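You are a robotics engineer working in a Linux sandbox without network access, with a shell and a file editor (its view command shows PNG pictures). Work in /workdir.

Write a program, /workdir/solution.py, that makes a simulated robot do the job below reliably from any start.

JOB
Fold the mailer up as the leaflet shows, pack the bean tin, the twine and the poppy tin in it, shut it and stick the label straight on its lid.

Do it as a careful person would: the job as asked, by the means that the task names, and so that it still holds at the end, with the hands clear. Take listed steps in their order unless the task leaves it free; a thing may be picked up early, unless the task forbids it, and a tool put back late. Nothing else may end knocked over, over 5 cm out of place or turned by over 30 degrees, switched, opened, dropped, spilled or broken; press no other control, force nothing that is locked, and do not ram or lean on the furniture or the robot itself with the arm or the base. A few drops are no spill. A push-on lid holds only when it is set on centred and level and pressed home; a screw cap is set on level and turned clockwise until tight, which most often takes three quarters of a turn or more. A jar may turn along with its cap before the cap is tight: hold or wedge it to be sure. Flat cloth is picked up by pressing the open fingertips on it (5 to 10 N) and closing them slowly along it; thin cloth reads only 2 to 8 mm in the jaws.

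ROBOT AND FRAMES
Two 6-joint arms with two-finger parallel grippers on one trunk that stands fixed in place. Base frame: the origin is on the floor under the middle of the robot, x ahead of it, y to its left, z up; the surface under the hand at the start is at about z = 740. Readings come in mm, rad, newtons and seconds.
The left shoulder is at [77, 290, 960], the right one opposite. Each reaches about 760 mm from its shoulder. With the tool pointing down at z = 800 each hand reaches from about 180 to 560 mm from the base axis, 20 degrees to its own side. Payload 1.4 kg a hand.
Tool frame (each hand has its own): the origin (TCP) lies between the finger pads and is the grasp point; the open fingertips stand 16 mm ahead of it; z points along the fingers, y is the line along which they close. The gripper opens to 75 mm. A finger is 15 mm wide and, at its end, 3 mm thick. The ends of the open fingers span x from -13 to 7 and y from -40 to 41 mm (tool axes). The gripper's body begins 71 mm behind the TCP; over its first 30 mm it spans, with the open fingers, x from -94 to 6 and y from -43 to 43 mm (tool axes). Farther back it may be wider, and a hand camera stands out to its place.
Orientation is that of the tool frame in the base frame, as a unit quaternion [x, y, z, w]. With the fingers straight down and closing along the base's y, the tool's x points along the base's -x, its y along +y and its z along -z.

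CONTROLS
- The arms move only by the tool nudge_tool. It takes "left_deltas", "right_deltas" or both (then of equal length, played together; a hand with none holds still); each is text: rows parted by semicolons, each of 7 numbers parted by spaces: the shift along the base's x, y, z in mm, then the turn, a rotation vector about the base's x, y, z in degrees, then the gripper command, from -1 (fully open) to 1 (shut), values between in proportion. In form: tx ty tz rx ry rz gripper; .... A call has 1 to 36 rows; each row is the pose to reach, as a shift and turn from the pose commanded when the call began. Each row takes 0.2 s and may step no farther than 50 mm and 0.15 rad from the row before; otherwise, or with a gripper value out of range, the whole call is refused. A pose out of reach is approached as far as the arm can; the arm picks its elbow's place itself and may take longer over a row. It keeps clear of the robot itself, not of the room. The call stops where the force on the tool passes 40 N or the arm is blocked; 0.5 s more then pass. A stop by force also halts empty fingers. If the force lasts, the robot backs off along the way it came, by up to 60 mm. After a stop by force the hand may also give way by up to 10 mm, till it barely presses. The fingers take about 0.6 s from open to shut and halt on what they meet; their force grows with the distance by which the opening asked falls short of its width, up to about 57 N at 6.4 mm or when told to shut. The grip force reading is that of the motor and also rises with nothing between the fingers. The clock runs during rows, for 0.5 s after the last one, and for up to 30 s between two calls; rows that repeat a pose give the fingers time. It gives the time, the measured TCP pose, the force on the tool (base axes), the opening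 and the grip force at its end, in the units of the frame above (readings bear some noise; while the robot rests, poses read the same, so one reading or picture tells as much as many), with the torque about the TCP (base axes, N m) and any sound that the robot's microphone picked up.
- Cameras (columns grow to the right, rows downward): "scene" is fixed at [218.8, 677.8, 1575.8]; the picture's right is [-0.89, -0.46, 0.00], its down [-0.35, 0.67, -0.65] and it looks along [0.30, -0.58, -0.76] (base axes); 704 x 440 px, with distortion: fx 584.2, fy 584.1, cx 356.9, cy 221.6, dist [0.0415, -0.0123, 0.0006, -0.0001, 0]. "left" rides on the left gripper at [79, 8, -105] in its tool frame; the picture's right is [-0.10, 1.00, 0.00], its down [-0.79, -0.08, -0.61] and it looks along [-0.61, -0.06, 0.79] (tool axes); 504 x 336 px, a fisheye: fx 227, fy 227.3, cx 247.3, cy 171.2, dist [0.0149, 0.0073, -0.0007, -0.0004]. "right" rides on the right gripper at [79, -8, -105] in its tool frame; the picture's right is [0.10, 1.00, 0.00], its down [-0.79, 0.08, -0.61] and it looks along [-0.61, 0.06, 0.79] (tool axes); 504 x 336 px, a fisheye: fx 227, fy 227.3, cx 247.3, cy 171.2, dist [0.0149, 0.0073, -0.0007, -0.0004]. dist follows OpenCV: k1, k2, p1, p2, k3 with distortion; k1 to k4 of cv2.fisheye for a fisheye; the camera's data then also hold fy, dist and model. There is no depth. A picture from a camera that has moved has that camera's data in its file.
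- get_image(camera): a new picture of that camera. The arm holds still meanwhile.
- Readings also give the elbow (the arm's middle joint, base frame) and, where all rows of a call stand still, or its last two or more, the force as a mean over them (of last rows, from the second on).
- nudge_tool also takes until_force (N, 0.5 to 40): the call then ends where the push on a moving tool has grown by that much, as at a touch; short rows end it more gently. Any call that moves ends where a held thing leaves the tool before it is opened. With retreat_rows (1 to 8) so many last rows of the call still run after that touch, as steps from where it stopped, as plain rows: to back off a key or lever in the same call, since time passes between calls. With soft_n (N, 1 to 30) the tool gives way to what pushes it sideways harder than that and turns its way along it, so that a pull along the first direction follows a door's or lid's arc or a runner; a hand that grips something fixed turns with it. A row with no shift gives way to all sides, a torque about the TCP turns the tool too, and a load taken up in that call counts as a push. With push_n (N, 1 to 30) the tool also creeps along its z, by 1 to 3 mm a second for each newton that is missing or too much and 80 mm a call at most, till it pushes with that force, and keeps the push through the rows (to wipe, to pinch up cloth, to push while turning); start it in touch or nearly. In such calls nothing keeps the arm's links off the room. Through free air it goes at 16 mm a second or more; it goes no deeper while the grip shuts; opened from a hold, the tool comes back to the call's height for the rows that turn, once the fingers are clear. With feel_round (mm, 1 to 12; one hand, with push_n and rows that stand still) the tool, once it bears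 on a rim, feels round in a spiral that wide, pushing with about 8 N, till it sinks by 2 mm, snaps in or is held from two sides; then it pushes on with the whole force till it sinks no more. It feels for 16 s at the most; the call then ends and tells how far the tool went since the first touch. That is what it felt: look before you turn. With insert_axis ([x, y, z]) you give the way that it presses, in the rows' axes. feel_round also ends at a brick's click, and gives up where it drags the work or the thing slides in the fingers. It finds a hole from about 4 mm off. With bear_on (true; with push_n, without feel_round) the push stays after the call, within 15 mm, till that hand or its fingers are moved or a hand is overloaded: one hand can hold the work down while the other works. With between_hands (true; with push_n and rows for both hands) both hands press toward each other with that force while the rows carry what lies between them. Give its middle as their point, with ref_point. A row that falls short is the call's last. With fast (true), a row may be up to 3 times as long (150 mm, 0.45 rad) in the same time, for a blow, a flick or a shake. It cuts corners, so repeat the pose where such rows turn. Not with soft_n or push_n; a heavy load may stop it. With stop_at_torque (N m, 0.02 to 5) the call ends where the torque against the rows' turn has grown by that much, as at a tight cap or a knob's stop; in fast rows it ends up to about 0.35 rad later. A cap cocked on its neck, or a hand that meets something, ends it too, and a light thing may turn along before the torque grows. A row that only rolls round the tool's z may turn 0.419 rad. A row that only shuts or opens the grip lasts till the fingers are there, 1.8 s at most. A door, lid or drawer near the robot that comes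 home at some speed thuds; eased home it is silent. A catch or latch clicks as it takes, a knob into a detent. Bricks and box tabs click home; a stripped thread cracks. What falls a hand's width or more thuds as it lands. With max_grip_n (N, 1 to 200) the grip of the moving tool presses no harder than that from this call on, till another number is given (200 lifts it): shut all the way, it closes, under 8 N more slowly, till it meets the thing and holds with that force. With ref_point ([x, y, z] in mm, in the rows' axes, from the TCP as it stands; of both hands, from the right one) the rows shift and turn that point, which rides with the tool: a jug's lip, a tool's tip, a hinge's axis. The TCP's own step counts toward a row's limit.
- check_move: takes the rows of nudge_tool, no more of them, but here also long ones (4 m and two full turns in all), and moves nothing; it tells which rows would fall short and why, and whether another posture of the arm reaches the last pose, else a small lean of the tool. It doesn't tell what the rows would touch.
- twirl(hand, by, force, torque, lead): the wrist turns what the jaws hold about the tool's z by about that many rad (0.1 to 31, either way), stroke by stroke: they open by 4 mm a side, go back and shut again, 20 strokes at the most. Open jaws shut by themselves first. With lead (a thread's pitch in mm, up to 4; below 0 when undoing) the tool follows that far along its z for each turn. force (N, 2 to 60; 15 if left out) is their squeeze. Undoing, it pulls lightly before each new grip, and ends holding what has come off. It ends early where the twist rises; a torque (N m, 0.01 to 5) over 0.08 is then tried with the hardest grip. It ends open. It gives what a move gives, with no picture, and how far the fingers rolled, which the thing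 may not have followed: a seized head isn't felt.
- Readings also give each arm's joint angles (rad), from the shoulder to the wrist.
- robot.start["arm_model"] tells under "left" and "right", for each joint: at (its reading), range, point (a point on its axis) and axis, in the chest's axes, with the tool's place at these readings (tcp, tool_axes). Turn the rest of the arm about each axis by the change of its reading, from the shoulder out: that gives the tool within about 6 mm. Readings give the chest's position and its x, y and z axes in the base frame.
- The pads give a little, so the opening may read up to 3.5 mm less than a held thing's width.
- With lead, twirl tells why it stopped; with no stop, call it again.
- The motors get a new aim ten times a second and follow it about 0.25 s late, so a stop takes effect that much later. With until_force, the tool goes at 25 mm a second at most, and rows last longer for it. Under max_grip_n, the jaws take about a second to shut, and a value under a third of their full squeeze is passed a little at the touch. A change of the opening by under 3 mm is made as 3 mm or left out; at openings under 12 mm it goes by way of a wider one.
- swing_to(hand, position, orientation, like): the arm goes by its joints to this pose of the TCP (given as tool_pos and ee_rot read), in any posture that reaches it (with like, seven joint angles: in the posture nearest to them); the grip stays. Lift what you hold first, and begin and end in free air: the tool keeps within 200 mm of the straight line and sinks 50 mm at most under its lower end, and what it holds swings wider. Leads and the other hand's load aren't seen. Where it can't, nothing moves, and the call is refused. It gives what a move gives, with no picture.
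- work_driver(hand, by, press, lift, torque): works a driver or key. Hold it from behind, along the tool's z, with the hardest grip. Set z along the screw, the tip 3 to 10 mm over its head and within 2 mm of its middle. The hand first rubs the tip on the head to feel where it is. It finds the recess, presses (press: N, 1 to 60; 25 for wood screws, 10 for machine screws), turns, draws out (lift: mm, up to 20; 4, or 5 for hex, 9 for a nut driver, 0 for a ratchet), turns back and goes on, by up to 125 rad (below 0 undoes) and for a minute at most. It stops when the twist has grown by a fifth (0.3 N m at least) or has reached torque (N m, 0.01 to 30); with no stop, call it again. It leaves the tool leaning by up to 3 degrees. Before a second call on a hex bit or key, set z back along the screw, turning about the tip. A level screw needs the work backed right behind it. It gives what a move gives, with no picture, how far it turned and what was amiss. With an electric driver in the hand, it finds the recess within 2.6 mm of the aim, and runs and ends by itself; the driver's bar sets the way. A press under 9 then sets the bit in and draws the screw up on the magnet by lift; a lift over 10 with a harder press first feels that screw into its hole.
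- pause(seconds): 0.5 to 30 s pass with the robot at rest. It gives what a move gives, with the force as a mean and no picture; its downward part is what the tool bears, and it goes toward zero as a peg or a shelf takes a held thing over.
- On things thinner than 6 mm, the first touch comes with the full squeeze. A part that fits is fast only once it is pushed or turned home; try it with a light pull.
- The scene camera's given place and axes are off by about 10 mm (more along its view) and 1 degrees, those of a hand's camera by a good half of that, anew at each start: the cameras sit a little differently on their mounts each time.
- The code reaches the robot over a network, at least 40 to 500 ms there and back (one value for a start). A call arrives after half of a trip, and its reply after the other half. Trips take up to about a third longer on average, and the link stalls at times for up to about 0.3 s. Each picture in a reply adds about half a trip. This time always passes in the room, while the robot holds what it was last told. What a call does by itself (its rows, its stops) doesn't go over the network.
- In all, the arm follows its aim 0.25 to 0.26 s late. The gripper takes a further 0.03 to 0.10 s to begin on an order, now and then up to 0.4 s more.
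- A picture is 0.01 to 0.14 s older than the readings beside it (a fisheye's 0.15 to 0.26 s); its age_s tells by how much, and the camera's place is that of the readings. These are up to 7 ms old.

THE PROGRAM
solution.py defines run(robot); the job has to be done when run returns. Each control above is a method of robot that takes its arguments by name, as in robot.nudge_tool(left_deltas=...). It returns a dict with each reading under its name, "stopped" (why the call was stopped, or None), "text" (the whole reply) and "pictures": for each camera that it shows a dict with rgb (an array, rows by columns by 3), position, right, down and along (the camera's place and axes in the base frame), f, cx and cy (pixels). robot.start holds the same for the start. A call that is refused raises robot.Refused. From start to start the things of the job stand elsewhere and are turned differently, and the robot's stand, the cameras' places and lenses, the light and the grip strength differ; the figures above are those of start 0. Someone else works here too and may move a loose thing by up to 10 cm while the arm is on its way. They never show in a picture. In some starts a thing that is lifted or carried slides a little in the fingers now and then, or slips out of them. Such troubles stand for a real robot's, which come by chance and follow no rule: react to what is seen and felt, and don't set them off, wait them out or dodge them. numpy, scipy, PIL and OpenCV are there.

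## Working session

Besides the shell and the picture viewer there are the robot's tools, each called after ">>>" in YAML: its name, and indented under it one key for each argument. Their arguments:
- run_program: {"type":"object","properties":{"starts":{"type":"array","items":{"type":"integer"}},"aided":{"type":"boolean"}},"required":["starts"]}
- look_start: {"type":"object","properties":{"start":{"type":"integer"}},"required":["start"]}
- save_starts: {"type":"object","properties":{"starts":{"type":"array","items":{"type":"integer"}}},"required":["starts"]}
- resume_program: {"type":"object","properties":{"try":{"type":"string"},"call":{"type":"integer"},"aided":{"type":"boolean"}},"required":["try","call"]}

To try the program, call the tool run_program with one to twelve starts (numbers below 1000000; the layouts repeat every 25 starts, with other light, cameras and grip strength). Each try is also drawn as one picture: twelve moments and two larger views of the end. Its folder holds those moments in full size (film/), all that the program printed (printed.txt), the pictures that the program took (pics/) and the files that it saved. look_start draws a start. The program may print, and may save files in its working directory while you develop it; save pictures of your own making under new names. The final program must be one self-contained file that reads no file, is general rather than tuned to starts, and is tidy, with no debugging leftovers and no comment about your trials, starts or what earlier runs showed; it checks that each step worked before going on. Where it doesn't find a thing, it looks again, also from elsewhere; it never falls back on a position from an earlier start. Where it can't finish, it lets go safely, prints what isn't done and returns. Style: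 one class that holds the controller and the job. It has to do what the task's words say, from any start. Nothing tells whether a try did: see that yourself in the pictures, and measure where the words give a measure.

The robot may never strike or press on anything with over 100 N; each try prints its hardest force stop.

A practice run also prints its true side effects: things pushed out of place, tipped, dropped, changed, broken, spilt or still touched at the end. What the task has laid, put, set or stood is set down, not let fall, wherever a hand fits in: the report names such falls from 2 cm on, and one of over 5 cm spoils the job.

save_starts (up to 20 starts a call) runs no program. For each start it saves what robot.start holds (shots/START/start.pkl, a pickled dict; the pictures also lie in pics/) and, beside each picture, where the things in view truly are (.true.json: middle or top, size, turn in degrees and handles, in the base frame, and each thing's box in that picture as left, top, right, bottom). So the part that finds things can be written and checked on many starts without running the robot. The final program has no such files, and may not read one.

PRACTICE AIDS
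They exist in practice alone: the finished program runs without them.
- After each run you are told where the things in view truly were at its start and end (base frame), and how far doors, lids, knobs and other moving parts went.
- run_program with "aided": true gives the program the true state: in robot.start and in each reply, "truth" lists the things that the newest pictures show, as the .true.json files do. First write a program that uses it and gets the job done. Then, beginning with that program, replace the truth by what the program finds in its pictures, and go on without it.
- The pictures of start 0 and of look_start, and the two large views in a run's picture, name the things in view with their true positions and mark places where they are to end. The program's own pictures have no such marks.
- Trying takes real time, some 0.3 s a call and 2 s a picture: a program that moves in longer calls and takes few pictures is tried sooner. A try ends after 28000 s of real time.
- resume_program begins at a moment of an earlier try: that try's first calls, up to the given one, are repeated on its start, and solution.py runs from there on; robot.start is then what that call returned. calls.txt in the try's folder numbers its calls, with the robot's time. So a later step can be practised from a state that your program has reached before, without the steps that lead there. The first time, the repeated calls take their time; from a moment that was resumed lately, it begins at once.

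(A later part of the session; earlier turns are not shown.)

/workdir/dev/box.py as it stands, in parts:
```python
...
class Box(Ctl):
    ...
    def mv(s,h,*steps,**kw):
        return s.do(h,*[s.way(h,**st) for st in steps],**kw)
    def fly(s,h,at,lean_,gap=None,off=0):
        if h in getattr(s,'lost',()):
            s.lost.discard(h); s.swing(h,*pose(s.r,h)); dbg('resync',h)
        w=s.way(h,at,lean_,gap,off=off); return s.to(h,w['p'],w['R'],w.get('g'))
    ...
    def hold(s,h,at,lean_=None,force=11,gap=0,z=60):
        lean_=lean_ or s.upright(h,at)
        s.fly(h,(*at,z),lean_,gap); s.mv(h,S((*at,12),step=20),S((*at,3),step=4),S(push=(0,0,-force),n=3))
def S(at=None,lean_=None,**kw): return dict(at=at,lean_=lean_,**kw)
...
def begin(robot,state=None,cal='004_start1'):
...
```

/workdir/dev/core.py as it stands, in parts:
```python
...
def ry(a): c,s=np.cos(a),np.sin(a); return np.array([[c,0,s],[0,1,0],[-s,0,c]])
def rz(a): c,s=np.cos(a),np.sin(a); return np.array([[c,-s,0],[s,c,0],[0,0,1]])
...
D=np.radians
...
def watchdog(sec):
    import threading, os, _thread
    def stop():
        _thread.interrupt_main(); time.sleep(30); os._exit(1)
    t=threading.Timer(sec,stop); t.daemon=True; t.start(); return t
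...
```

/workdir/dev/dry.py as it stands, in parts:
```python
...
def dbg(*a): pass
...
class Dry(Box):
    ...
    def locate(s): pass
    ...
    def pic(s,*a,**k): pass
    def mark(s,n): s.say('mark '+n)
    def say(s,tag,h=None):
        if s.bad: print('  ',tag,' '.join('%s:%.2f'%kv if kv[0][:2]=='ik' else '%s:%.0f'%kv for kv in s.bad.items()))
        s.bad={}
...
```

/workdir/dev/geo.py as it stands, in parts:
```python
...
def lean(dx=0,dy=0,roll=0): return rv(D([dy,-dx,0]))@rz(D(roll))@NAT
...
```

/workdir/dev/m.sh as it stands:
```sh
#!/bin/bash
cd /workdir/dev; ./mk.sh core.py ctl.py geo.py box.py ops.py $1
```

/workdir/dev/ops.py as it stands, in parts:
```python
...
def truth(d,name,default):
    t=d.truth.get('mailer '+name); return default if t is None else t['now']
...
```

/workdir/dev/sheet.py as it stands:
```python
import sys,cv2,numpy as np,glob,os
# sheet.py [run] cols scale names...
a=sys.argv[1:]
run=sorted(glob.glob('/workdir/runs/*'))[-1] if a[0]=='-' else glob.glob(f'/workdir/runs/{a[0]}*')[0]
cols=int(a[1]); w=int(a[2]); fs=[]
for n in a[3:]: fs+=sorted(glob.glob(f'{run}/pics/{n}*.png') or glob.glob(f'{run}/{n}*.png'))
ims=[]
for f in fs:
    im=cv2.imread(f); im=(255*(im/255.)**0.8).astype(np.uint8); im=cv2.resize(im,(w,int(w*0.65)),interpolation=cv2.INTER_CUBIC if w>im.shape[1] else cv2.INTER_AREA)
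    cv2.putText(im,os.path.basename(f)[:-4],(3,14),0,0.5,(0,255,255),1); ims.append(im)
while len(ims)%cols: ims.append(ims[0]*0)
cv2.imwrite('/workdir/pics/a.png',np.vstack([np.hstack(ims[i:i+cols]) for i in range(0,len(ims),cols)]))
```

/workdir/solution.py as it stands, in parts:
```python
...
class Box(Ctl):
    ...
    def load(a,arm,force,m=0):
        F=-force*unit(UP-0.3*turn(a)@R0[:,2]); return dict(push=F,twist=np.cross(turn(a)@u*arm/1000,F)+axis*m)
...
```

```bash
cd /workdir; cat runs/062*/dbg.txt | cut -c1-190; cat > dev/zoom.py <<'E'
import cv2,glob,numpy as np,sys,os
# zoom.py run cam x0 y0 size cols out
a=sys.argv[1:]; run=sorted(glob.glob('/workdir/runs/*'))[-1] if a[0]=='-' else glob.glob(f'/workdir/runs/{a[0]}*')[0]
x0,y0,w,cols,out=map(int,a[2:7]); ims=[]
for f in sorted(glob.glob(f'{run}/pics/*{a[1]}*.png')):
    im=cv2.resize(cv2.imread(f)[y0:y0+w,x0:x0+w],(out,out),interpolation=cv2.INTER_CUBIC); cv2.putText(im,os.path.basename(f)[:-4],(3,14),0,0.5,(0,255,255),1); ims.append(im)
while len(ims)%cols: ims.append(ims[0]*0)
cv2.imwrite('/workdir/pics/a.png',np.vstack([np.hstack(ims[i:i+cols]) for i in range(0,len(ims),cols)]))
E
python3 dev/zoom.py - scene 200 260 180 4 360
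```

```text
352 at left at [407.7 330.2 815.9] err [ 1.4 -0.3 -1.1] [ 0.2  0.1 -0.1] F [-4.2, -1.2, 5.8] op 29.6
     ([456.0, 309.0, 815.0], -59.0, 0, [814.0, 816.0]) ([488.0, 328.0, 777.0], 0)
353 shut left at [410.7 330.9 820.6] err [4.3 0.4 3.6] [ 0.4 -1.   0.4] F [-5.3, -2.3, 5.1] op 0.2
     ([457.0, 309.0, 822.0], -59.0, 0, [814.0, 829.0]) ([488.0, 328.0, 777.0], 0)
MARK pinched call 355
356 10 left at [411.7 331.  826. ] err [-2.1 -0.6 -4.6] [-0.1  2.  -0.6] F [-2.5, -2.0, -6.0] op 0.2
     ([457.0, 309.0, 825.0], -59.0, 5, [814.0, 835.0]) ([488.0, 328.0, 777.0], 0)
358 20 left at [413.3 327.4 838.2] err [-2.  -1.6 -2.3] [-0.5  0.7 -0.4] F [-0.6, 2.5, -7.8] op 0.2
     ([458.0, 307.0, 831.0], -59.0, 27, [814.0, 847.0]) ([488.0, 328.0, 777.0], 0)
360 32 left at [420.5 323.2 856.8] err [ 2.6 -1.5  4.2] [-0.8 -0.9 -0.1] F [0.5, 3.0, -6.9] op 0.0
     ([461.0, 299.0, 841.0], -63.0, 34, [814.0, 868.0]) ([488.0, 328.0, 777.0], 0)
362 45 left at [424.2 317.9 869.3] err [ 3.2 -1.7  3.7] [-0.6 -0.8 -0.2] F [1.9, 2.3, -5.4] op 0.0
     ([459.0, 293.0, 848.0], -66.0, 42, [813.0, 883.0]) ([488.0, 328.0, 777.0], 0)
364 60 left at [426.4 311.8 884.9] err [ 1.8 -1.8  4.3] [-0.4 -0.8 -0.1] F [1.6, 3.4, -5.9] op 0.0
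     ([461.0, 287.0, 862.0], -67.0, 41, [826.0, 898.0]) ([488.0, 328.0, 777.0], 0)
366 80 left at [429.8 304.  904.3] err [ 1.1 -2.7  3.8] [-0.4 -0.8 -0.2] F [1.9, 3.7, -5.3] op 0.2
     ([464.0, 279.0, 882.0], -67.0, 41, [846.0, 918.0]) ([488.0, 328.0, 777.0], 0)
368 110 left at [433.5 298.7 934.9] err [-0.4  0.5  4.3] [-0.8 -0.9 -0. ] F [0.5, 2.6, -6.3] op 0.2
     ([467.0, 273.0, 912.0], -67.0, 41, [877.0, 948.0]) ([488.0, 328.0, 777.0], 0)
MARK peeled call 370
```

View /workdir/pics/a.png

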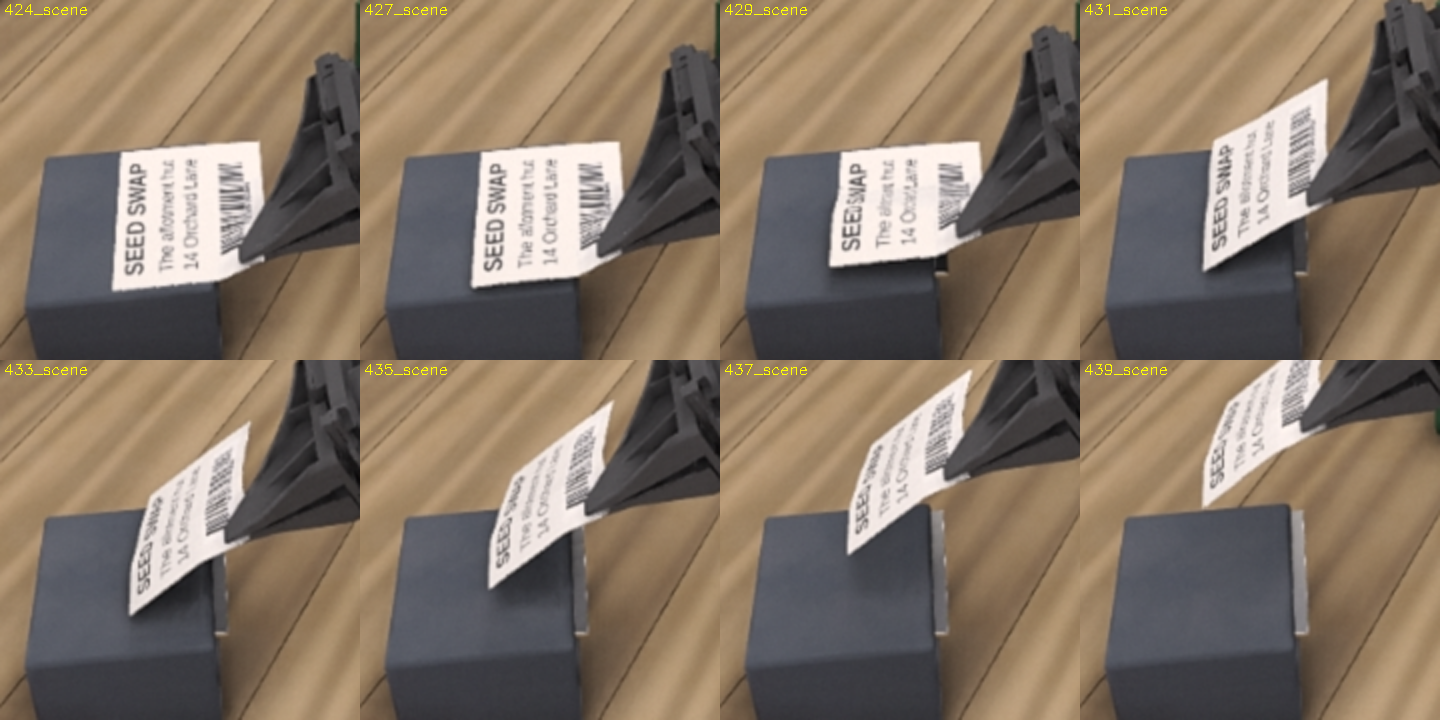

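```bash
cd /workdir/dev
cat > e15.py <<'E'
def lab(d,tag,h='left'):
    T={t['name']:t for t in d.r.get('truth',[])}; t=T.get('label'); d.say(tag,h); m=d.truth['mailer']
    if t: dbg('    label',np.round(rz(-D(m['yaw']+90))@(np.array(t['centre'])-m['centre'])),t['yaw']-m['yaw'],t['tilt'],t['foot_top_z'])
def run(robot):
    watchdog(1500); h='left'
    d=begin(robot,'062/peeled'); d.locate(); R=ry(D(-62))@lean(0,0,-90); arc=lambda t:np.array([47-77*np.cos(D(t)),44,77+77*np.sin(D(t))])
    d.fly('right',(0,230,190),(10,30,0),0); d.fly(h,arc(45)+[0,0,30],R); lab(d,'over'); d.fly('right',(20,90,170),(10,35,-30)); d.pic('right'); d.pic('scene')
    for t in(45,38,30,22,15,8,3): d.mv(h,S(arc(t),step=4),S(n=2)); lab(d,t); t in(38,22,3) and (d.pic('right'),d.pic('scene'))
    d.mark('laid')
    d.mv(h,S(gap=14,off=-7,at=arc(3),n=4),max_grip_n=200); lab(d,'open'); d.pic('right')
    for k in(10,20,35): d.mv(h,S(arc(3)-[k,0,0],off=-7,step=4),S(n=1)); lab(d,k); d.pic('right')
    d.pic('scene')
E
./m.sh e15.py; python3 dry.py "R=ry(D(-62))@lean(0,0,-90); d.fly('right',(0,230,190),(10,30,0),0); d.fly('left',(-7,44,160),R,0); d.fly('right',(20,90,170),(10,35,-30)); d.say(1); d.mv('left',S((-30,44,80)),S((-65,44,80))); d.say(2)" "[(383,-27)]"
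```

```text
box 383 -27
   2 bodyl:9
```

>>> resume_program:
  try: "062_start1"
  call: 370
  aided: true

```text
start 1: the program ran to its end; ended at 950 s after 27 calls; force stops 0; side effects: sp label is still touched; picture: runs/063_start1/film.png
truly, at the start (base frame, mm): mailer middle [372.0, -52.0, 741.0], turned -90.0 degrees; bean tin middle [578.0, -306.0, 748.0], turned -135.0 degrees; mailer inside top [376.0, -52.0, 743.0], turned -90.0 degrees; twine middle [727.0, -370.0, 749.0], turned 165.0 degrees; poppy tin middle [491.0, -406.0, 748.0], turned 135.0 degrees; label middle [456.0, 309.0, 815.0], turned -59.0 degrees; mailer left front ear middle [276.0, 71.0, 741.0], turned to -0.0 degrees (shut 90.0, open 0.0); mailer front wall middle [275.0, -52.0, 741.0], turned to 0.0 degrees (shut 90.0, open 0.0); mailer left outer wall middle [373.0, 83.0, 741.0], turned to 0.0 degrees (shut 90.0, open 0.0); mailer left wall top middle [373.0, 123.0, 741.0], turned to 0.0 degrees (shut 90.0, open 0.0); mailer left inner wall middle [373.0, 162.0, 741.0], turned to 0.0 degrees (shut 90.0, open 0.0); mailer left back ear middle [469.0, 70.0, 741.0], turned to 0.0 degrees (shut 90.0, open 0.0); mailer right front ear middle [275.0, -175.0, 741.0], turned to -0.0 degrees (shut 90.0, open 0.0); mailer back wall middle [470.0, -53.0, 741.0], turned to -0.0 degrees (shut 90.0, open 0.0); mailer right outer wall middle [372.0, -187.0, 741.0], turned to 0.0 degrees (shut 90.0, open 0.0); mailer right wall top middle [372.0, -227.0, 741.0], turned to 0.0 degrees (shut 90.0, open 0.0)
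truly, at the end (base frame, mm): label middle [354.0, -20.0, 821.0], turned -80.0 degrees; mailer left wall top middle [340.0, 71.0, 815.0], turned to 82.1 degrees (shut 90.0, open 0.0); mailer lid middle [357.0, -23.0, 813.0], turned to 90.5 degrees (shut 90.0, open 0.0); mailer left lid wing middle [342.0, 62.0, 786.0], turned to 92.8 degrees (shut 90.0, open 0.0); mailer tuck flap middle [299.0, -33.0, 778.0], turned to 89.2 degrees (shut 90.0, open 0.0); mailer front wall middle [296.0, -34.0, 778.0], turned to 89.3 degrees (shut 90.0, open 0.0); mailer left inner wall middle [340.0, 67.0, 779.0], turned to 97.3 degrees (shut 90.0, open 0.0); mailer left outer wall middle [339.0, 74.0, 778.0], turned to 89.7 degrees (shut 90.0, open 0.0); mailer right wall top middle [374.0, -116.0, 815.0], turned to 82.2 degrees (shut 90.0, open 0.0); mailer back wall middle [417.0, -12.0, 778.0], turned to 91.0 degrees (shut 90.0, open 0.0); mailer right lid wing middle [373.0, -106.0, 786.0], turned to 93.5 degrees (shut 90.0, open 0.0); mailer right inner wall middle [373.0, -113.0, 779.0], turned to 97.2 degrees (shut 90.0, open 0.0); mailer right outer wall middle [375.0, -120.0, 778.0], turned to 89.7 degrees (shut 90.0, open 0.0); label feeder middle [488.0, 328.0, 777.0], turned -59.0 degrees
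truly, parts that move: mailer left front ear turns from 90 (shut) to 0 (open) degrees: -0 at the start, -0 to -0 on the way, -0 at the end; mailer front wall turns from 90 (shut) to 0 (open) degrees: 0 at the start, 0 to 89.3 on the way, 89.3 at the end; mailer left outer wall turns from 90 (shut) to 0 (open) degrees: 0 at the start, 0 to 89.7 on the way, 89.7 at the end; mailer left wall top turns from 90 (shut) to 0 (open) degrees: 0 at the start, 0 to 82.1 on the way, 82.1 at the end; mailer left inner wall turns from 90 (shut) to 0 (open) degrees: 0 at the start, 0 to 97.3 on the way, 97.3 at the end; mailer left back ear turns from 90 (shut) to 0 (open) degrees: 0 at the start, 0 to 0 on the way, 0 at the end; mailer right front ear turns from 90 (shut) to 0 (open) degrees: -0 at the start, -0 to -0 on the way, -0 at the end; mailer back wall turns from 90 (shut) to 0 (open) degrees: -0 at the start, -0 to 91 on the way, 91 at the end
```

```bash
cd /workdir; cat runs/063*/dbg.txt | cut -c1-190; cd dev; python3 sheet.py - 4 390 '*'
```

```text
372 917s over l at [-12.  42. 160.] err [-4. -2. -2.] F [-2.  8.  0.] op 0  None
    label [  5.  -0. 135.] -10.0 46 [837.0, 914.0]
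376 924s 45 l at [-12.  43. 126.] err [-5. -1. -6.] F [ 0. -1.  5.] op 0  
    label [  9.   1. 105.] -5.0 38 [815.0, 877.0]
377 926s 38 l at [-15.  45. 120.] err [-1.  1. -4.] F [ 0. -0.  4.] op 0  
    label [  9.   2. 102.] -3.0 34 [815.0, 870.0]
380 929s 30 l at [-21.  45. 110.] err [-1.  1. -5.] F [0. 0. 4.] op 0  
    label [ 5.  2. 96.] -2.0 26 [815.0, 859.0]
381 931s 22 l at [-27.  47. 102.] err [-3.  3. -4.] F [1. 1. 4.] op 0  
    label [ 1.  4. 92.] -1.0 19 [815.0, 850.0]
384 934s 15 l at [-29.  46.  94.] err [-2.  2. -3.] F [ 0. -1.  4.] op 0  
    label [-1.  3. 88.] -1.0 12 [815.0, 843.0]
385 936s 8 l at [-32.  47.  84.] err [-3.  3. -4.] F [ 1. -0.  4.] op 0  
    label [-4.  3. 82.] 0.0 3 [814.0, 832.0]
386 938s 3 l at [-32.  46.  80.] err [-2.  2. -1.] F [ 0. -0.  5.] op 0  
    label [-3.  3. 80.] 0.0 2 [812.0, 829.0]
MARK laid call 388
389 941s open l at [-29.  47.  87.] err [-3.  3. -0.] F [-2.  1. -5.] op 14  
    label [-5.  3. 80.] 0.0 2 [812.0, 829.0]
391 943s 10 l at [-39.  44.  86.] err [-3. -0. -1.] F [ 4. -6. -5.] op 14  
    label [-10.   2.  80.] 3.0 2 [813.0, 830.0]
393 946s 20 l at [-49.  44.  86.] err [-2.  0. -1.] F [ 3. -6. -5.] op 14  
    label [-17.   4.  80.] 5.0 2 [813.0, 830.0]
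395 949s 35 l at [-62.  45.  86.] err [-1.  1. -1.] F [ 3.  1. -5.] op 14  
    label [-29.   8.  80.] 9.0 2 [813.0, 829.0]
```

View /workdir/pics/a.png

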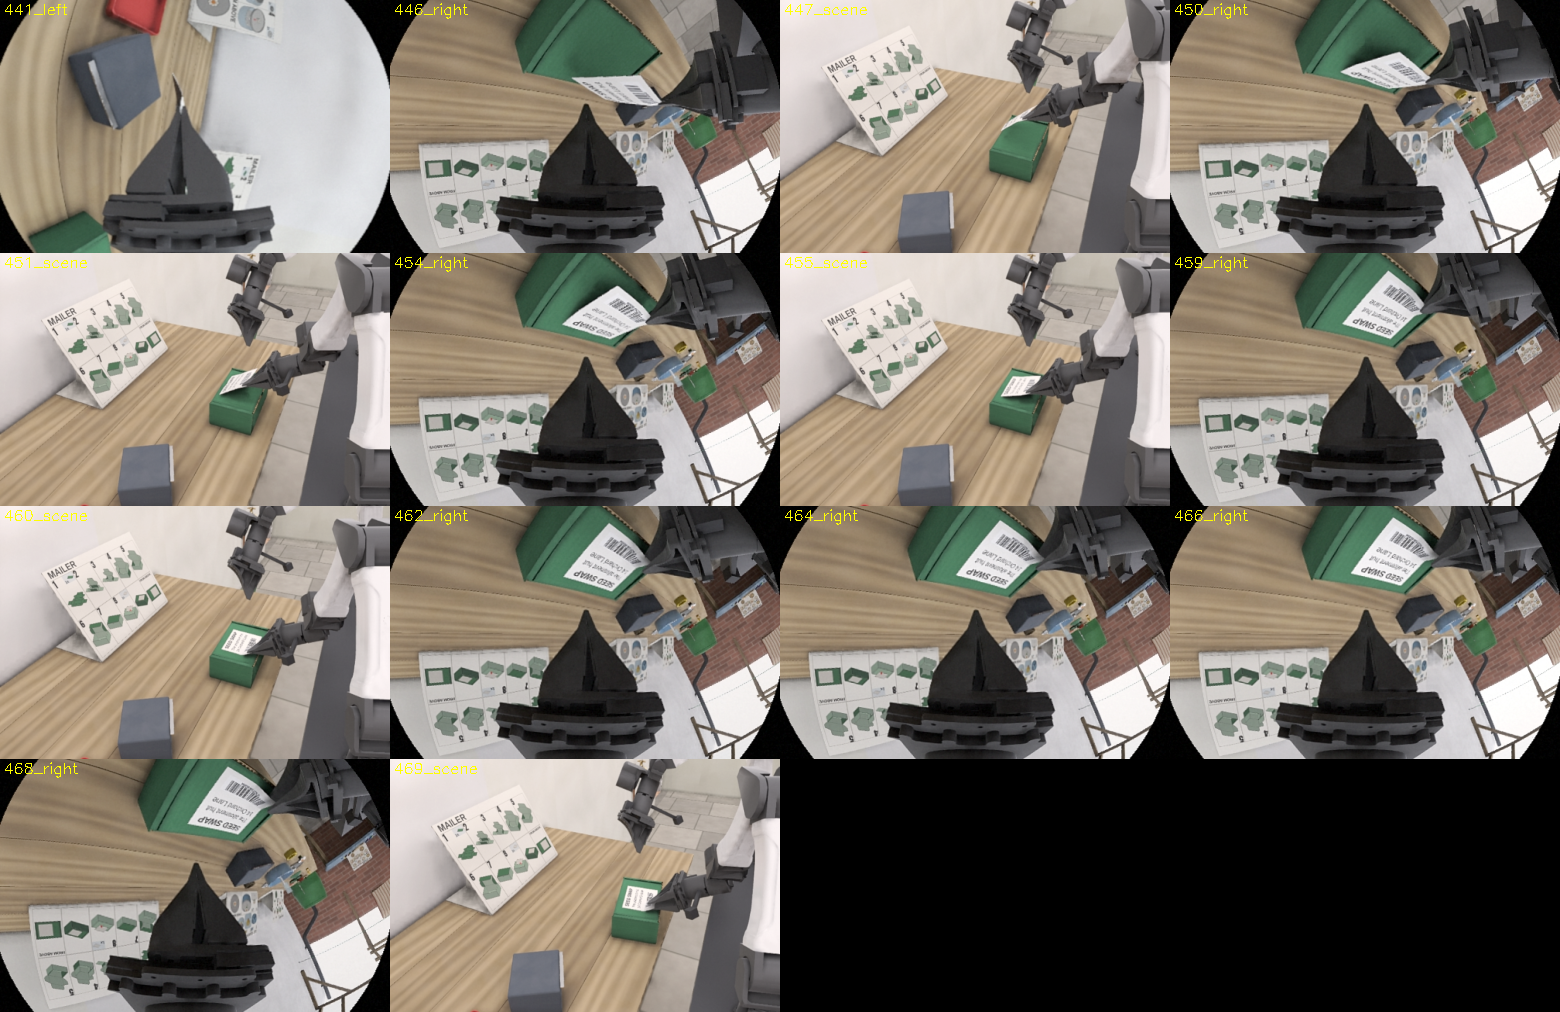

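```bash
cd /workdir/dev
cat > e15.py <<'E'
def lab(d,tag,h='left'):
    T={t['name']:t for t in d.r.get('truth',[])}; t=T.get('label'); d.say(tag,h); m=d.truth['mailer']
    if t: dbg('    label',np.round(rz(-D(m['yaw']+90))@(np.array(t['centre'])-m['centre'])),t['yaw']-m['yaw'],t['tilt'],t['foot_top_z'])
def run(robot):
    watchdog(1500); h='left'; o='right'
    d=begin(robot,'063/laid'); arc=lambda t:np.array([47-77*np.cos(D(t)),44,77+77*np.sin(D(t))])
    d.hold(o,(10,22),(5,30,-30),10,0,z=125) if 0 else None
    d.fly(o,(12,22,120),(5,30,-30),0); d.mv(o,S((12,22,86)),S((12,22,76),step=4),S(push=(0,0,-10),n=3)); lab(d,'pinned',o)
    d.mv(h,S(gap=14,off=-7,at=arc(3),n=4),max_grip_n=200); lab(d,'open')
    for k in(6,12,20,30,42): d.mv(h,S(arc(3)-[k,0,0],off=-7,step=4),S(n=1)); lab(d,k)
    d.pic('scene'); d.mark('free'); d.mv(h,S(arc(3)+[-42,15,50])); d.fly(h,(-20,220,200),(10,20,-75),0); lab(d,'away'); d.pic(o)
    d.mv(o,S(push=(0,0,0),n=2),S((12,22,100))); d.locate()
    for x in(30,0,-30):
        d.mv(o,*[s for y in(44,22,0,-22,-44) for s in(S((x,y,86),(5,15,-30),step=15),S((x,y,74)),S(push=(0,0,-5),n=2),S((x,y,86),push=(0,0,0),n=2))]); lab(d,x,o)
    d.fly(o,(20,90,190),(10,25,-30)); d.pic(o); lab(d,'end',o); d.mark('end')
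E
./m.sh e15.py; python3 dry.py "R=ry(D(-62))@lean(0,0,-90); d.fly('left',(-30,44,80),R,0); d.fly('right',(20,90,170),(10,35,-30),0); d.say(1); d.mv('right',S((12,22,76),(5,30,-30))); d.say(2)" "[(383,-27)]"
```

```text
box 383 -27
   1 bodyl:21
```

>>> resume_program:
  try: "063_start1"
  call: 388
  aided: true

```text
start 1: the program ran to its end; ended at 999 s after 21 calls; force stops 0; side effects: none; picture: runs/064_start1/film.png
truly, at the start (base frame, mm): mailer middle [372.0, -52.0, 741.0], turned -90.0 degrees; bean tin middle [578.0, -306.0, 748.0], turned -135.0 degrees; mailer inside top [376.0, -52.0, 743.0], turned -90.0 degrees; twine middle [727.0, -370.0, 749.0], turned 165.0 degrees; poppy tin middle [491.0, -406.0, 748.0], turned 135.0 degrees; label middle [456.0, 309.0, 815.0], turned -59.0 degrees; mailer left front ear middle [276.0, 71.0, 741.0], turned to -0.0 degrees (shut 90.0, open 0.0); mailer front wall middle [275.0, -52.0, 741.0], turned to 0.0 degrees (shut 90.0, open 0.0); mailer left outer wall middle [373.0, 83.0, 741.0], turned to 0.0 degrees (shut 90.0, open 0.0); mailer left wall top middle [373.0, 123.0, 741.0], turned to 0.0 degrees (shut 90.0, open 0.0); mailer left inner wall middle [373.0, 162.0, 741.0], turned to 0.0 degrees (shut 90.0, open 0.0); mailer left back ear middle [469.0, 70.0, 741.0], turned to 0.0 degrees (shut 90.0, open 0.0); mailer right front ear middle [275.0, -175.0, 741.0], turned to -0.0 degrees (shut 90.0, open 0.0); mailer back wall middle [470.0, -53.0, 741.0], turned to -0.0 degrees (shut 90.0, open 0.0); mailer right outer wall middle [372.0, -187.0, 741.0], turned to 0.0 degrees (shut 90.0, open 0.0); mailer right wall top middle [372.0, -227.0, 741.0], turned to 0.0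 degrees (shut 90.0, open 0.0)
truly, at the end (base frame, mm): label middle [379.0, -24.0, 814.0], turned -89.0 degrees; mailer right wall top middle [385.0, -122.0, 815.0], turned to 82.2 degrees (shut 90.0, open 0.0); mailer right lid wing middle [386.0, -113.0, 785.0], turned to 93.5 degrees (shut 90.0, open 0.0); mailer lid middle [383.0, -27.0, 812.0], turned to 91.2 degrees (shut 90.0, open 0.0); mailer right inner wall middle [385.0, -119.0, 779.0], turned to 97.2 degrees (shut 90.0, open 0.0); mailer right outer wall middle [385.0, -126.0, 778.0], turned to 89.7 degrees (shut 90.0, open 0.0); mailer left wall top middle [381.0, 68.0, 815.0], turned to 82.1 degrees (shut 90.0, open 0.0); mailer back wall middle [444.0, -26.0, 778.0], turned to 91.0 degrees (shut 90.0, open 0.0); mailer tuck flap middle [324.0, -29.0, 777.0], turned to 88.5 degrees (shut 90.0, open 0.0); mailer front wall middle [321.0, -29.0, 778.0], turned to 89.3 degrees (shut 90.0, open 0.0); mailer left outer wall middle [381.0, 71.0, 778.0], turned to 89.7 degrees (shut 90.0, open 0.0); mailer left lid wing middle [383.0, 58.0, 785.0], turned to 92.8 degrees (shut 90.0, open 0.0); mailer left inner wall middle [381.0, 64.0, 779.0], turned to 97.3 degrees (shut 90.0, open 0.0); label feeder middle [488.0, 328.0, 777.0], turned -59.0 degrees; scrap tray middle [525.0, 490.0, 752.0], turned -90.0 degrees
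truly, parts that move: mailer left front ear turns from 90 (shut) to 0 (open) degrees: -0 at the start, -0 to -0 on the way, -0 at the end; mailer front wall turns from 90 (shut) to 0 (open) degrees: 0 at the start, 0 to 89.3 on the way, 89.3 at the end; mailer left outer wall turns from 90 (shut) to 0 (open) degrees: 0 at the start, 0 to 89.7 on the way, 89.7 at the end; mailer left wall top turns from 90 (shut) to 0 (open) degrees: 0 at the start, 0 to 82.1 on the way, 82.1 at the end; mailer left inner wall turns from 90 (shut) to 0 (open) degrees: 0 at the start, 0 to 97.3 on the way, 97.3 at the end; mailer left back ear turns from 90 (shut) to 0 (open) degrees: 0 at the start, 0 to 0 on the way, 0 at the end; mailer right front ear turns from 90 (shut) to 0 (open) degrees: -0 at the start, -0 to 89.6 on the way, 89.6 at the end; mailer back wall turns from 90 (shut) to 0 (open) degrees: -0 at the start, -0 to 91.1 on the way, 91 at the end
```

```bash
cd /workdir; cat runs/064*/dbg.txt | cut -c1-190; cd dev; python3 sheet.py - 3 520 '*'
```

```text
390 944s pinned r at [ 6. 22. 73.] err [-6. -0. -3.] F [ 1. -0. 16.] op 0  
    label [-4.  3. 79.] 0.0 2 [812.0, 828.0]
391 946s open l at [-27.  47.  87.] err [-1.  3. -0.] F [-1.  1. -7.] op 14  
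    label [-4.  3. 80.] 0.0 2 [812.0, 830.0]
392 947s 6 l at [-34.  44.  88.] err [-1.  0.  1.] F [ 2. -3. -4.] op 14  
    label [-4.  3. 79.] 0.0 2 [812.0, 828.0]
393 949s 12 l at [-40.  46.  86.] err [-1.  2. -1.] F [ 3. -5. -5.] op 14  
    label [-4.  3. 77.] 0.0 2 [812.0, 824.0]
394 950s 20 l at [-48.  46.  87.] err [-2.  2. -0.] F [ 3. -6. -5.] op 14  
    label [-4.  3. 73.] 0.0 2 [812.0, 817.0]
395 952s 30 l at [-58.  46.  87.] err [-2.  2. -0.] F [ 2. -1. -5.] op 14  
    label [-4.  3. 73.] 0.0 2 [812.0, 817.0]
396 954s 42 l at [-69.  38.  90.] err [-1. -6.  3.] F [ 3. -1. -6.] op 14  
    label [-4.  3. 73.] 0.0 2 [812.0, 817.0]
MARK free call 397
399 960s away l at [-12. 223. 205.] err [8. 3. 5.] F [-1.  0. -5.] op 0  
    label [-4.  3. 73.] 0.0 2 [812.0, 817.0]
403 973s 30 r at [ 29. -44.  83.] err [-1. -0. -3.] F [ 1.  1. -4.] op 0  (383, -27, 741, 1, 0)
    label [-4.  3. 73.] 0.0 2 [812.0, 816.0]
405 985s 0 r at [  0. -47.  84.] err [ 0. -3. -2.] F [ 0.  1. -4.] op 0  
    label [-4.  3. 73.] 0.0 2 [812.0, 816.0]
407 996s -30 r at [-29. -47.  89.] err [ 1. -3.  3.] F [ 1. -0. -4.] op 0  
    label [-4.  3. 73.] 0.0 2 [812.0, 816.0]
409 998s end r at [ 24.  90. 193.] err [4. 0. 3.] F [8. 3. 2.] op 0  
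    label [-4.  3. 73.] 0.0 2 [812.0, 816.0]
MARK end call 409
```

View /workdir/pics/a.png

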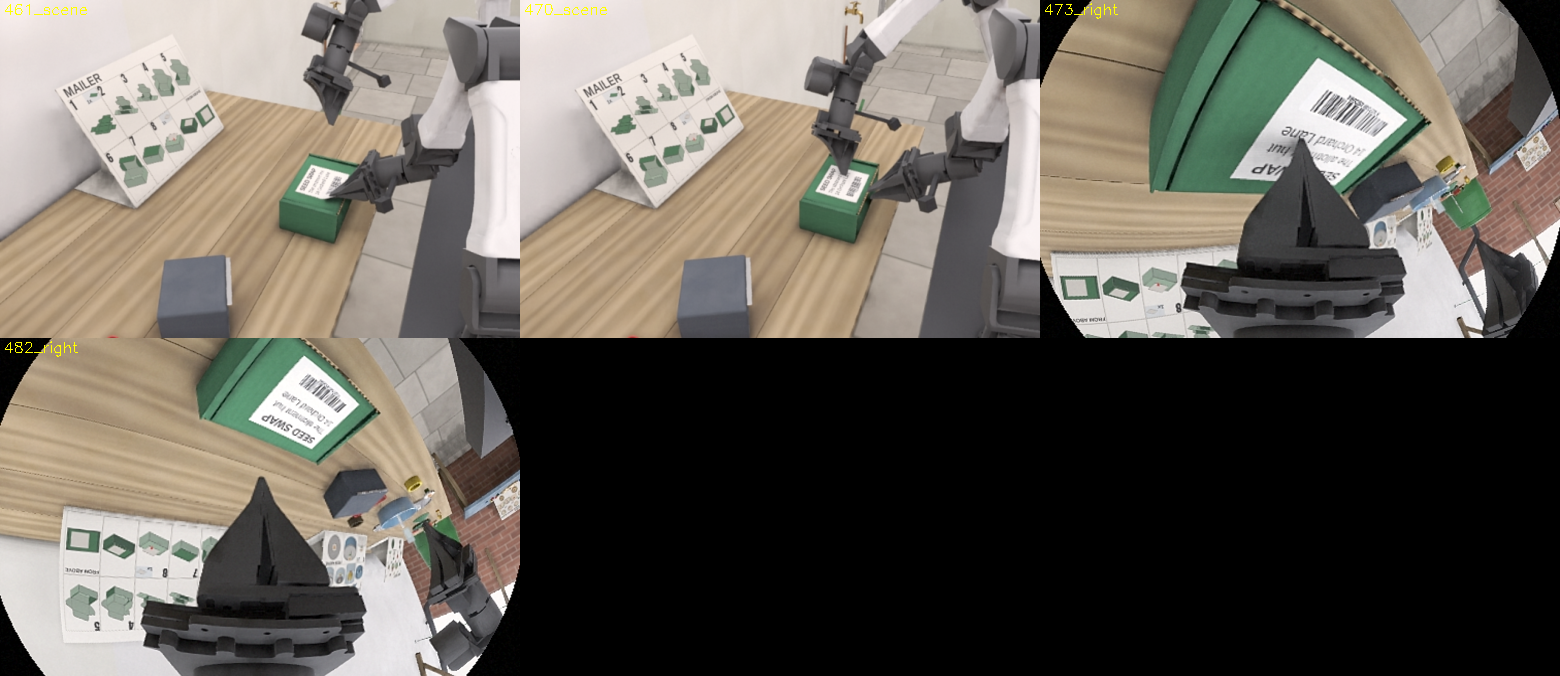

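```bash
cd /workdir/dev
python3 t9.py; awk '/^def run/{f=1} f' ../runs/004_start1/solution.py; python3 t6.py 004_start1 2>&1 | cut -c1-220; python3 - <<'E'
import pickle,json,glob
for n in range(12):
    st=pickle.load(open(f'/workdir/shots/{n}/start.pkl','rb')); T={t['name']:t for f in glob.glob(f'/workdir/shots/{n}/pics/*.true.json') for t in json.load(open(f))['things']}
    print(n,st['chest position'],T['mailer']['foot_top_z'],st['pictures']['scene']['position'],st['left_tool_pos'],st['right_tool_pos'],[k for k in T if not k.startswith('mailer')][4:])
E
```

```text
def run(robot):
    d=Dev(robot)
    m=d.truth['mailer']; c=np.array(m['centre']); Rm=rz(D(m['yaw']+90))
    park={h:ik(h,np.array([200,560*SIDE[h],1000.]),aim(h,[200,560*SIDE[h],1000.]))[0] for h in HANDS}
    for h in HANDS:
        d.swing(h,*fk(h,park[h]))
    d.pic('scene','clear')
    rng=np.random.default_rng(1)
    for h in HANDS:
        s=SIDE[h]
        d.goq(h,ik(h,np.array([330,200*s,950.]),aim(h,[330,200*s,950.]))[0])
        k=0
        while k<26:
            p=c+Rm@[rng.uniform(-60,140),rng.uniform(-110,110),rng.uniform(70,190)]
            R=aim(h,p,rng.uniform(-8,40),rng.uniform(-105,105),rng.uniform(-35,35))
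            q,mg=ik(h,p,R)
            cam=p+R@CAMP[h]; al=(R@camR(h))[:,2]
            if mg<0.08 or al[2]>-0.6 or cam[2]<860 or cam[0]<220: continue
            look=Rm.T@(cam+al*(743-cam[2])/al[2]-c)
            if abs(look[1])>130 or not -60<look[0]<220: continue
            q0=ik(h,*d.cmd[h])[0]
            if min(min(fk(h,q0+(q-q0)*a)[0][2],(lambda p,R:(p+R@CAMP[h])[2]-30)(*fk(h,q0+(q-q0)*a))) for a in np.linspace(0,1,12))<795: continue
            d.goq(h,q); d.pic(h); k+=1
            if k%5==0:
                q2=q+rng.uniform(-0.07,0.07,6); d.goq(h,q2); d.pic(h)
        q=ik(h,np.array([380,120*s,880.]),aim(h,[380,120*s,880.],10))[0]
        d.goq(h,q)
        for g in (1,0,-1):
            d.goq(h,q,g=g,hold=4); d.pic(h,'g')
        for a in [1,2,3,4,5,6,5,4,3,2,1,0,-1,-2,-3,-2,-1,0,1,2,3]:
            d.goq(h,q+a*0.012*np.array([1,1,-1,1,1,1]),hold=0)
        d.goq(h,ik(h,np.array([330,200*s,950.]),aim(h,[330,200*s,950.]))[0])
        d.goq(h,park[h])
    d.save()
    print('.\n'*1500)
left [0, 0, 0, 0, 0] cost 18.03 cam [1.63 3.44 2.33] deg [0.48 0.38 0.25] tcp [1.73 3.04 1.9 ]
left [1, 0, 0, 0, 0] cost 14.53 cam [1.55 3.42 1.96] deg [0.55 0.31 0.23] tcp [1.35 2.94 1.51]
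left [1, 1, 0, 0, 0] cost 11.72 cam [1.45 3.05 1.7 ] deg [0.53 0.31 0.23] tcp [1.15 2.53 1.26]
left [1, 0, 1, 0, 0] cost 14.36 cam [1.55 3.41 1.95] deg [0.55 0.31 0.23] tcp [1.36 2.91 1.49]
left [1, 1, 1, 0, 0] cost 11.53 cam [1.47 3.05 1.69] deg [0.53 0.31 0.23] tcp [1.16 2.51 1.23]
  off deg [-0.94  2.48 -3.09  4.87  0.31 -3.91] cam [-4.96  6.55  4.27] [-0.56 -0.46  0.13] 
  comp mrad/Nm [  0.    -0.98  -0.99  20.57 -34.4  -11.83] dir [-4.33 -1.75 -0.97 -0.63 -2.18  2.31] 
  sgn tau [ 0.    4.98 -6.   -1.3   5.13 -4.51] base [0. 0. 0.] [0. 0. 0.] scale [0. 0. 0. 0. 0. 0.]
left [1, 1, 1, 1, 0] cost 2.64 cam [0.81 1.56 1.14] deg [0.24 0.2  0.18] tcp [0.56 1.11 0.95]
left [1, 1, 1, 1, 1] cost 2.46 cam [0.84 1.58 1.04] deg [0.24 0.19 0.18] tcp [0.59 1.12 0.87]
  off deg [ 0.43  0.06  0.96  3.47  0.08 -2.73] cam [-4.52  6.62  0.8 ] [-0.42 -0.72  0.  ] 
  comp mrad/Nm [  0.     1.41  -2.34  11.83 -17.72  -1.95] dir [-3.35 -1.95 -0.11  0.3  -0.81  2.43] 
  sgn tau [-0.    0.12  1.87  0.92  6.33 -0.64] base [17.42 -0.25 -4.69] [-0.51 -1.06 -0.05] scale [-2.18 -8.75 -6.43  3.33 -1.25  0.55]
meas sd [0.66 0.92 0.67 0.15 0.14 0.1 ]
tau [ 0.   10.61  4.98  0.19  0.01 -0.  ] [0.   1.24 0.28 0.24 0.22 0.01]
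right [0, 0, 0, 0, 0] cost 7.39 cam [1.37 1.85 1.29] deg [0.35 0.25 0.3 ] tcp [1.27 1.45 1.11]
right [1, 0, 0, 0, 0] cost 5.60 cam [1.5  1.93 0.94] deg [0.33 0.25 0.3 ] tcp [1.15 1.52 0.75]
right [1, 1, 0, 0, 0] cost 4.38 cam [1.18 1.91 0.9 ] deg [0.32 0.24 0.24] tcp [0.89 1.5  0.73]
right [1, 0, 1, 0, 0] cost 5.36 cam [1.47 1.9  0.94] deg [0.34 0.24 0.3 ] tcp [1.1  1.47 0.77]
right [1, 1, 1, 0, 0] cost 4.11 cam [1.17 1.88 0.92] deg [0.32 0.22 0.24] tcp [0.87 1.43 0.77]
  off deg [-0.34 -1.61  0.94 -1.19  0.15  3.4 ] cam [-4.13 -1.65 -5.31] [-0.21  0.01  0.46] 
  comp mrad/Nm [-0.    1.94  1.2  -2.03 -3.21  0.74] dir [-3.99 -0.78 -0.82  0.41  1.09  3.54] 
  sgn tau [ 0.   -3.19  1.82  3.45  2.58  0.24] base [0. 0. 0.] [0. 0. 0.] scale [0. 0. 0. 0. 0. 0.]
right [1, 1, 1, 1, 0] cost 2.61 cam [1.11 1.83 0.86] deg [0.26 0.2  0.21] tcp [0.77 1.38 0.74]
right [1, 1, 1, 1, 1] cost 2.32 cam [1.02 1.77 0.82] deg [0.26 0.18 0.17] tcp [0.74 1.36 0.69]
  off deg [ 0.24  0.3   0.4  -1.28 -0.36  3.87] cam [-4.25 -2.01 -6.19] [-0.21 -0.    0.53] 
  comp mrad/Nm [  0.     0.66   1.2    2.25 -15.69  18.89] dir [-3.5  -1.27 -1.27  0.55  0.73  1.77] 
  sgn tau [-0.    0.59  0.78  3.7   2.22  7.33] base [ 0.09 -3.85  0.21] [-0.13 -1.06  0.03] scale [-6.05  1.22 -0.83  3.99 -8.64  3.41]
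meas sd [0.76 1.04 0.74 0.17 0.15 0.1 ]
tau [0.   9.21 4.66 0.11 0.01 0.  ] [0.   1.66 0.38 0.3  0.22 0.01]
0 [0.2, 0.0, 960.0] [740.0, 743.0] [ 218.8  677.8 1575.8] [308.1, 122.4, 954.3] [296.6, -150.3, 1023.1] []
1 [0.1, -0.0, 960.0] [740.0, 743.0] [ 172.6  714.5 1367.8] [272.5, 27.0, 983.4] [212.9, -513.1, 973.8] []
2 [0.0, -0.1, 960.1] [740.0, 743.0] [ 200.8  662.5 1527.6] [266.3, 48.6, 956.0] [309.9, -246.8, 1009.1] []
3 [-0.1, -0.1, 960.0] [740.0, 743.0] [  93.1  751.5 1400.3] [259.2, 78.8, 999.9] [231.6, -498.1, 978.2] []
4 [-0.1, 0.0, 960.0] [740.0, 743.0] [ 166.1  965.1 1820.3] [314.4, 114.8, 953.6] [287.7, -168.0, 1005.4] []
5 [0.0, 0.0, 959.9] [740.0, 743.0] [  98.5  608.2 1585.4] [315.3, 103.1, 954.2] [358.0, -164.8, 953.8] []
6 [0.1, -0.0, 959.9] [740.0, 743.0] [ 334.1  593.6 1633.4] [282.7, 427.3, 953.2] [236.1, -492.4, 1022.2] ['new foam ring', 'scrap tray', 'label feeder']
7 [-0.1, 0.1, 959.9] [740.0, 743.0] [ 178.1  865.3 1822.6] [264.8, 53.0, 955.9] [271.1, -574.1, 955.2] []
8 [-0.0, 0.1, 960.0] [740.0, 743.0] [ 244.   751.8 1407. ] [257.7, 85.2, 1013.3] [317.3, -535.5, 955.5] []
9 [0.0, 0.0, 960.1] [740.0, 743.0] [ 124.8  655.5 1516.2] [273.7, 8.6, 956.3] [322.7, -346.5, 952.8] []
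10 [0.2, -0.1, 960.1] [740.0, 743.0] [ 379.7  796.  1513.1] [263.4, 80.2, 974.0] [369.4, -194.4, 953.5] []
11 [-0.0, 0.1, 960.1] [740.0, 743.0] [ 197.3  690.  1584.6] [290.2, 163.9, 991.1] [280.8, -435.0, 990.1] []
```

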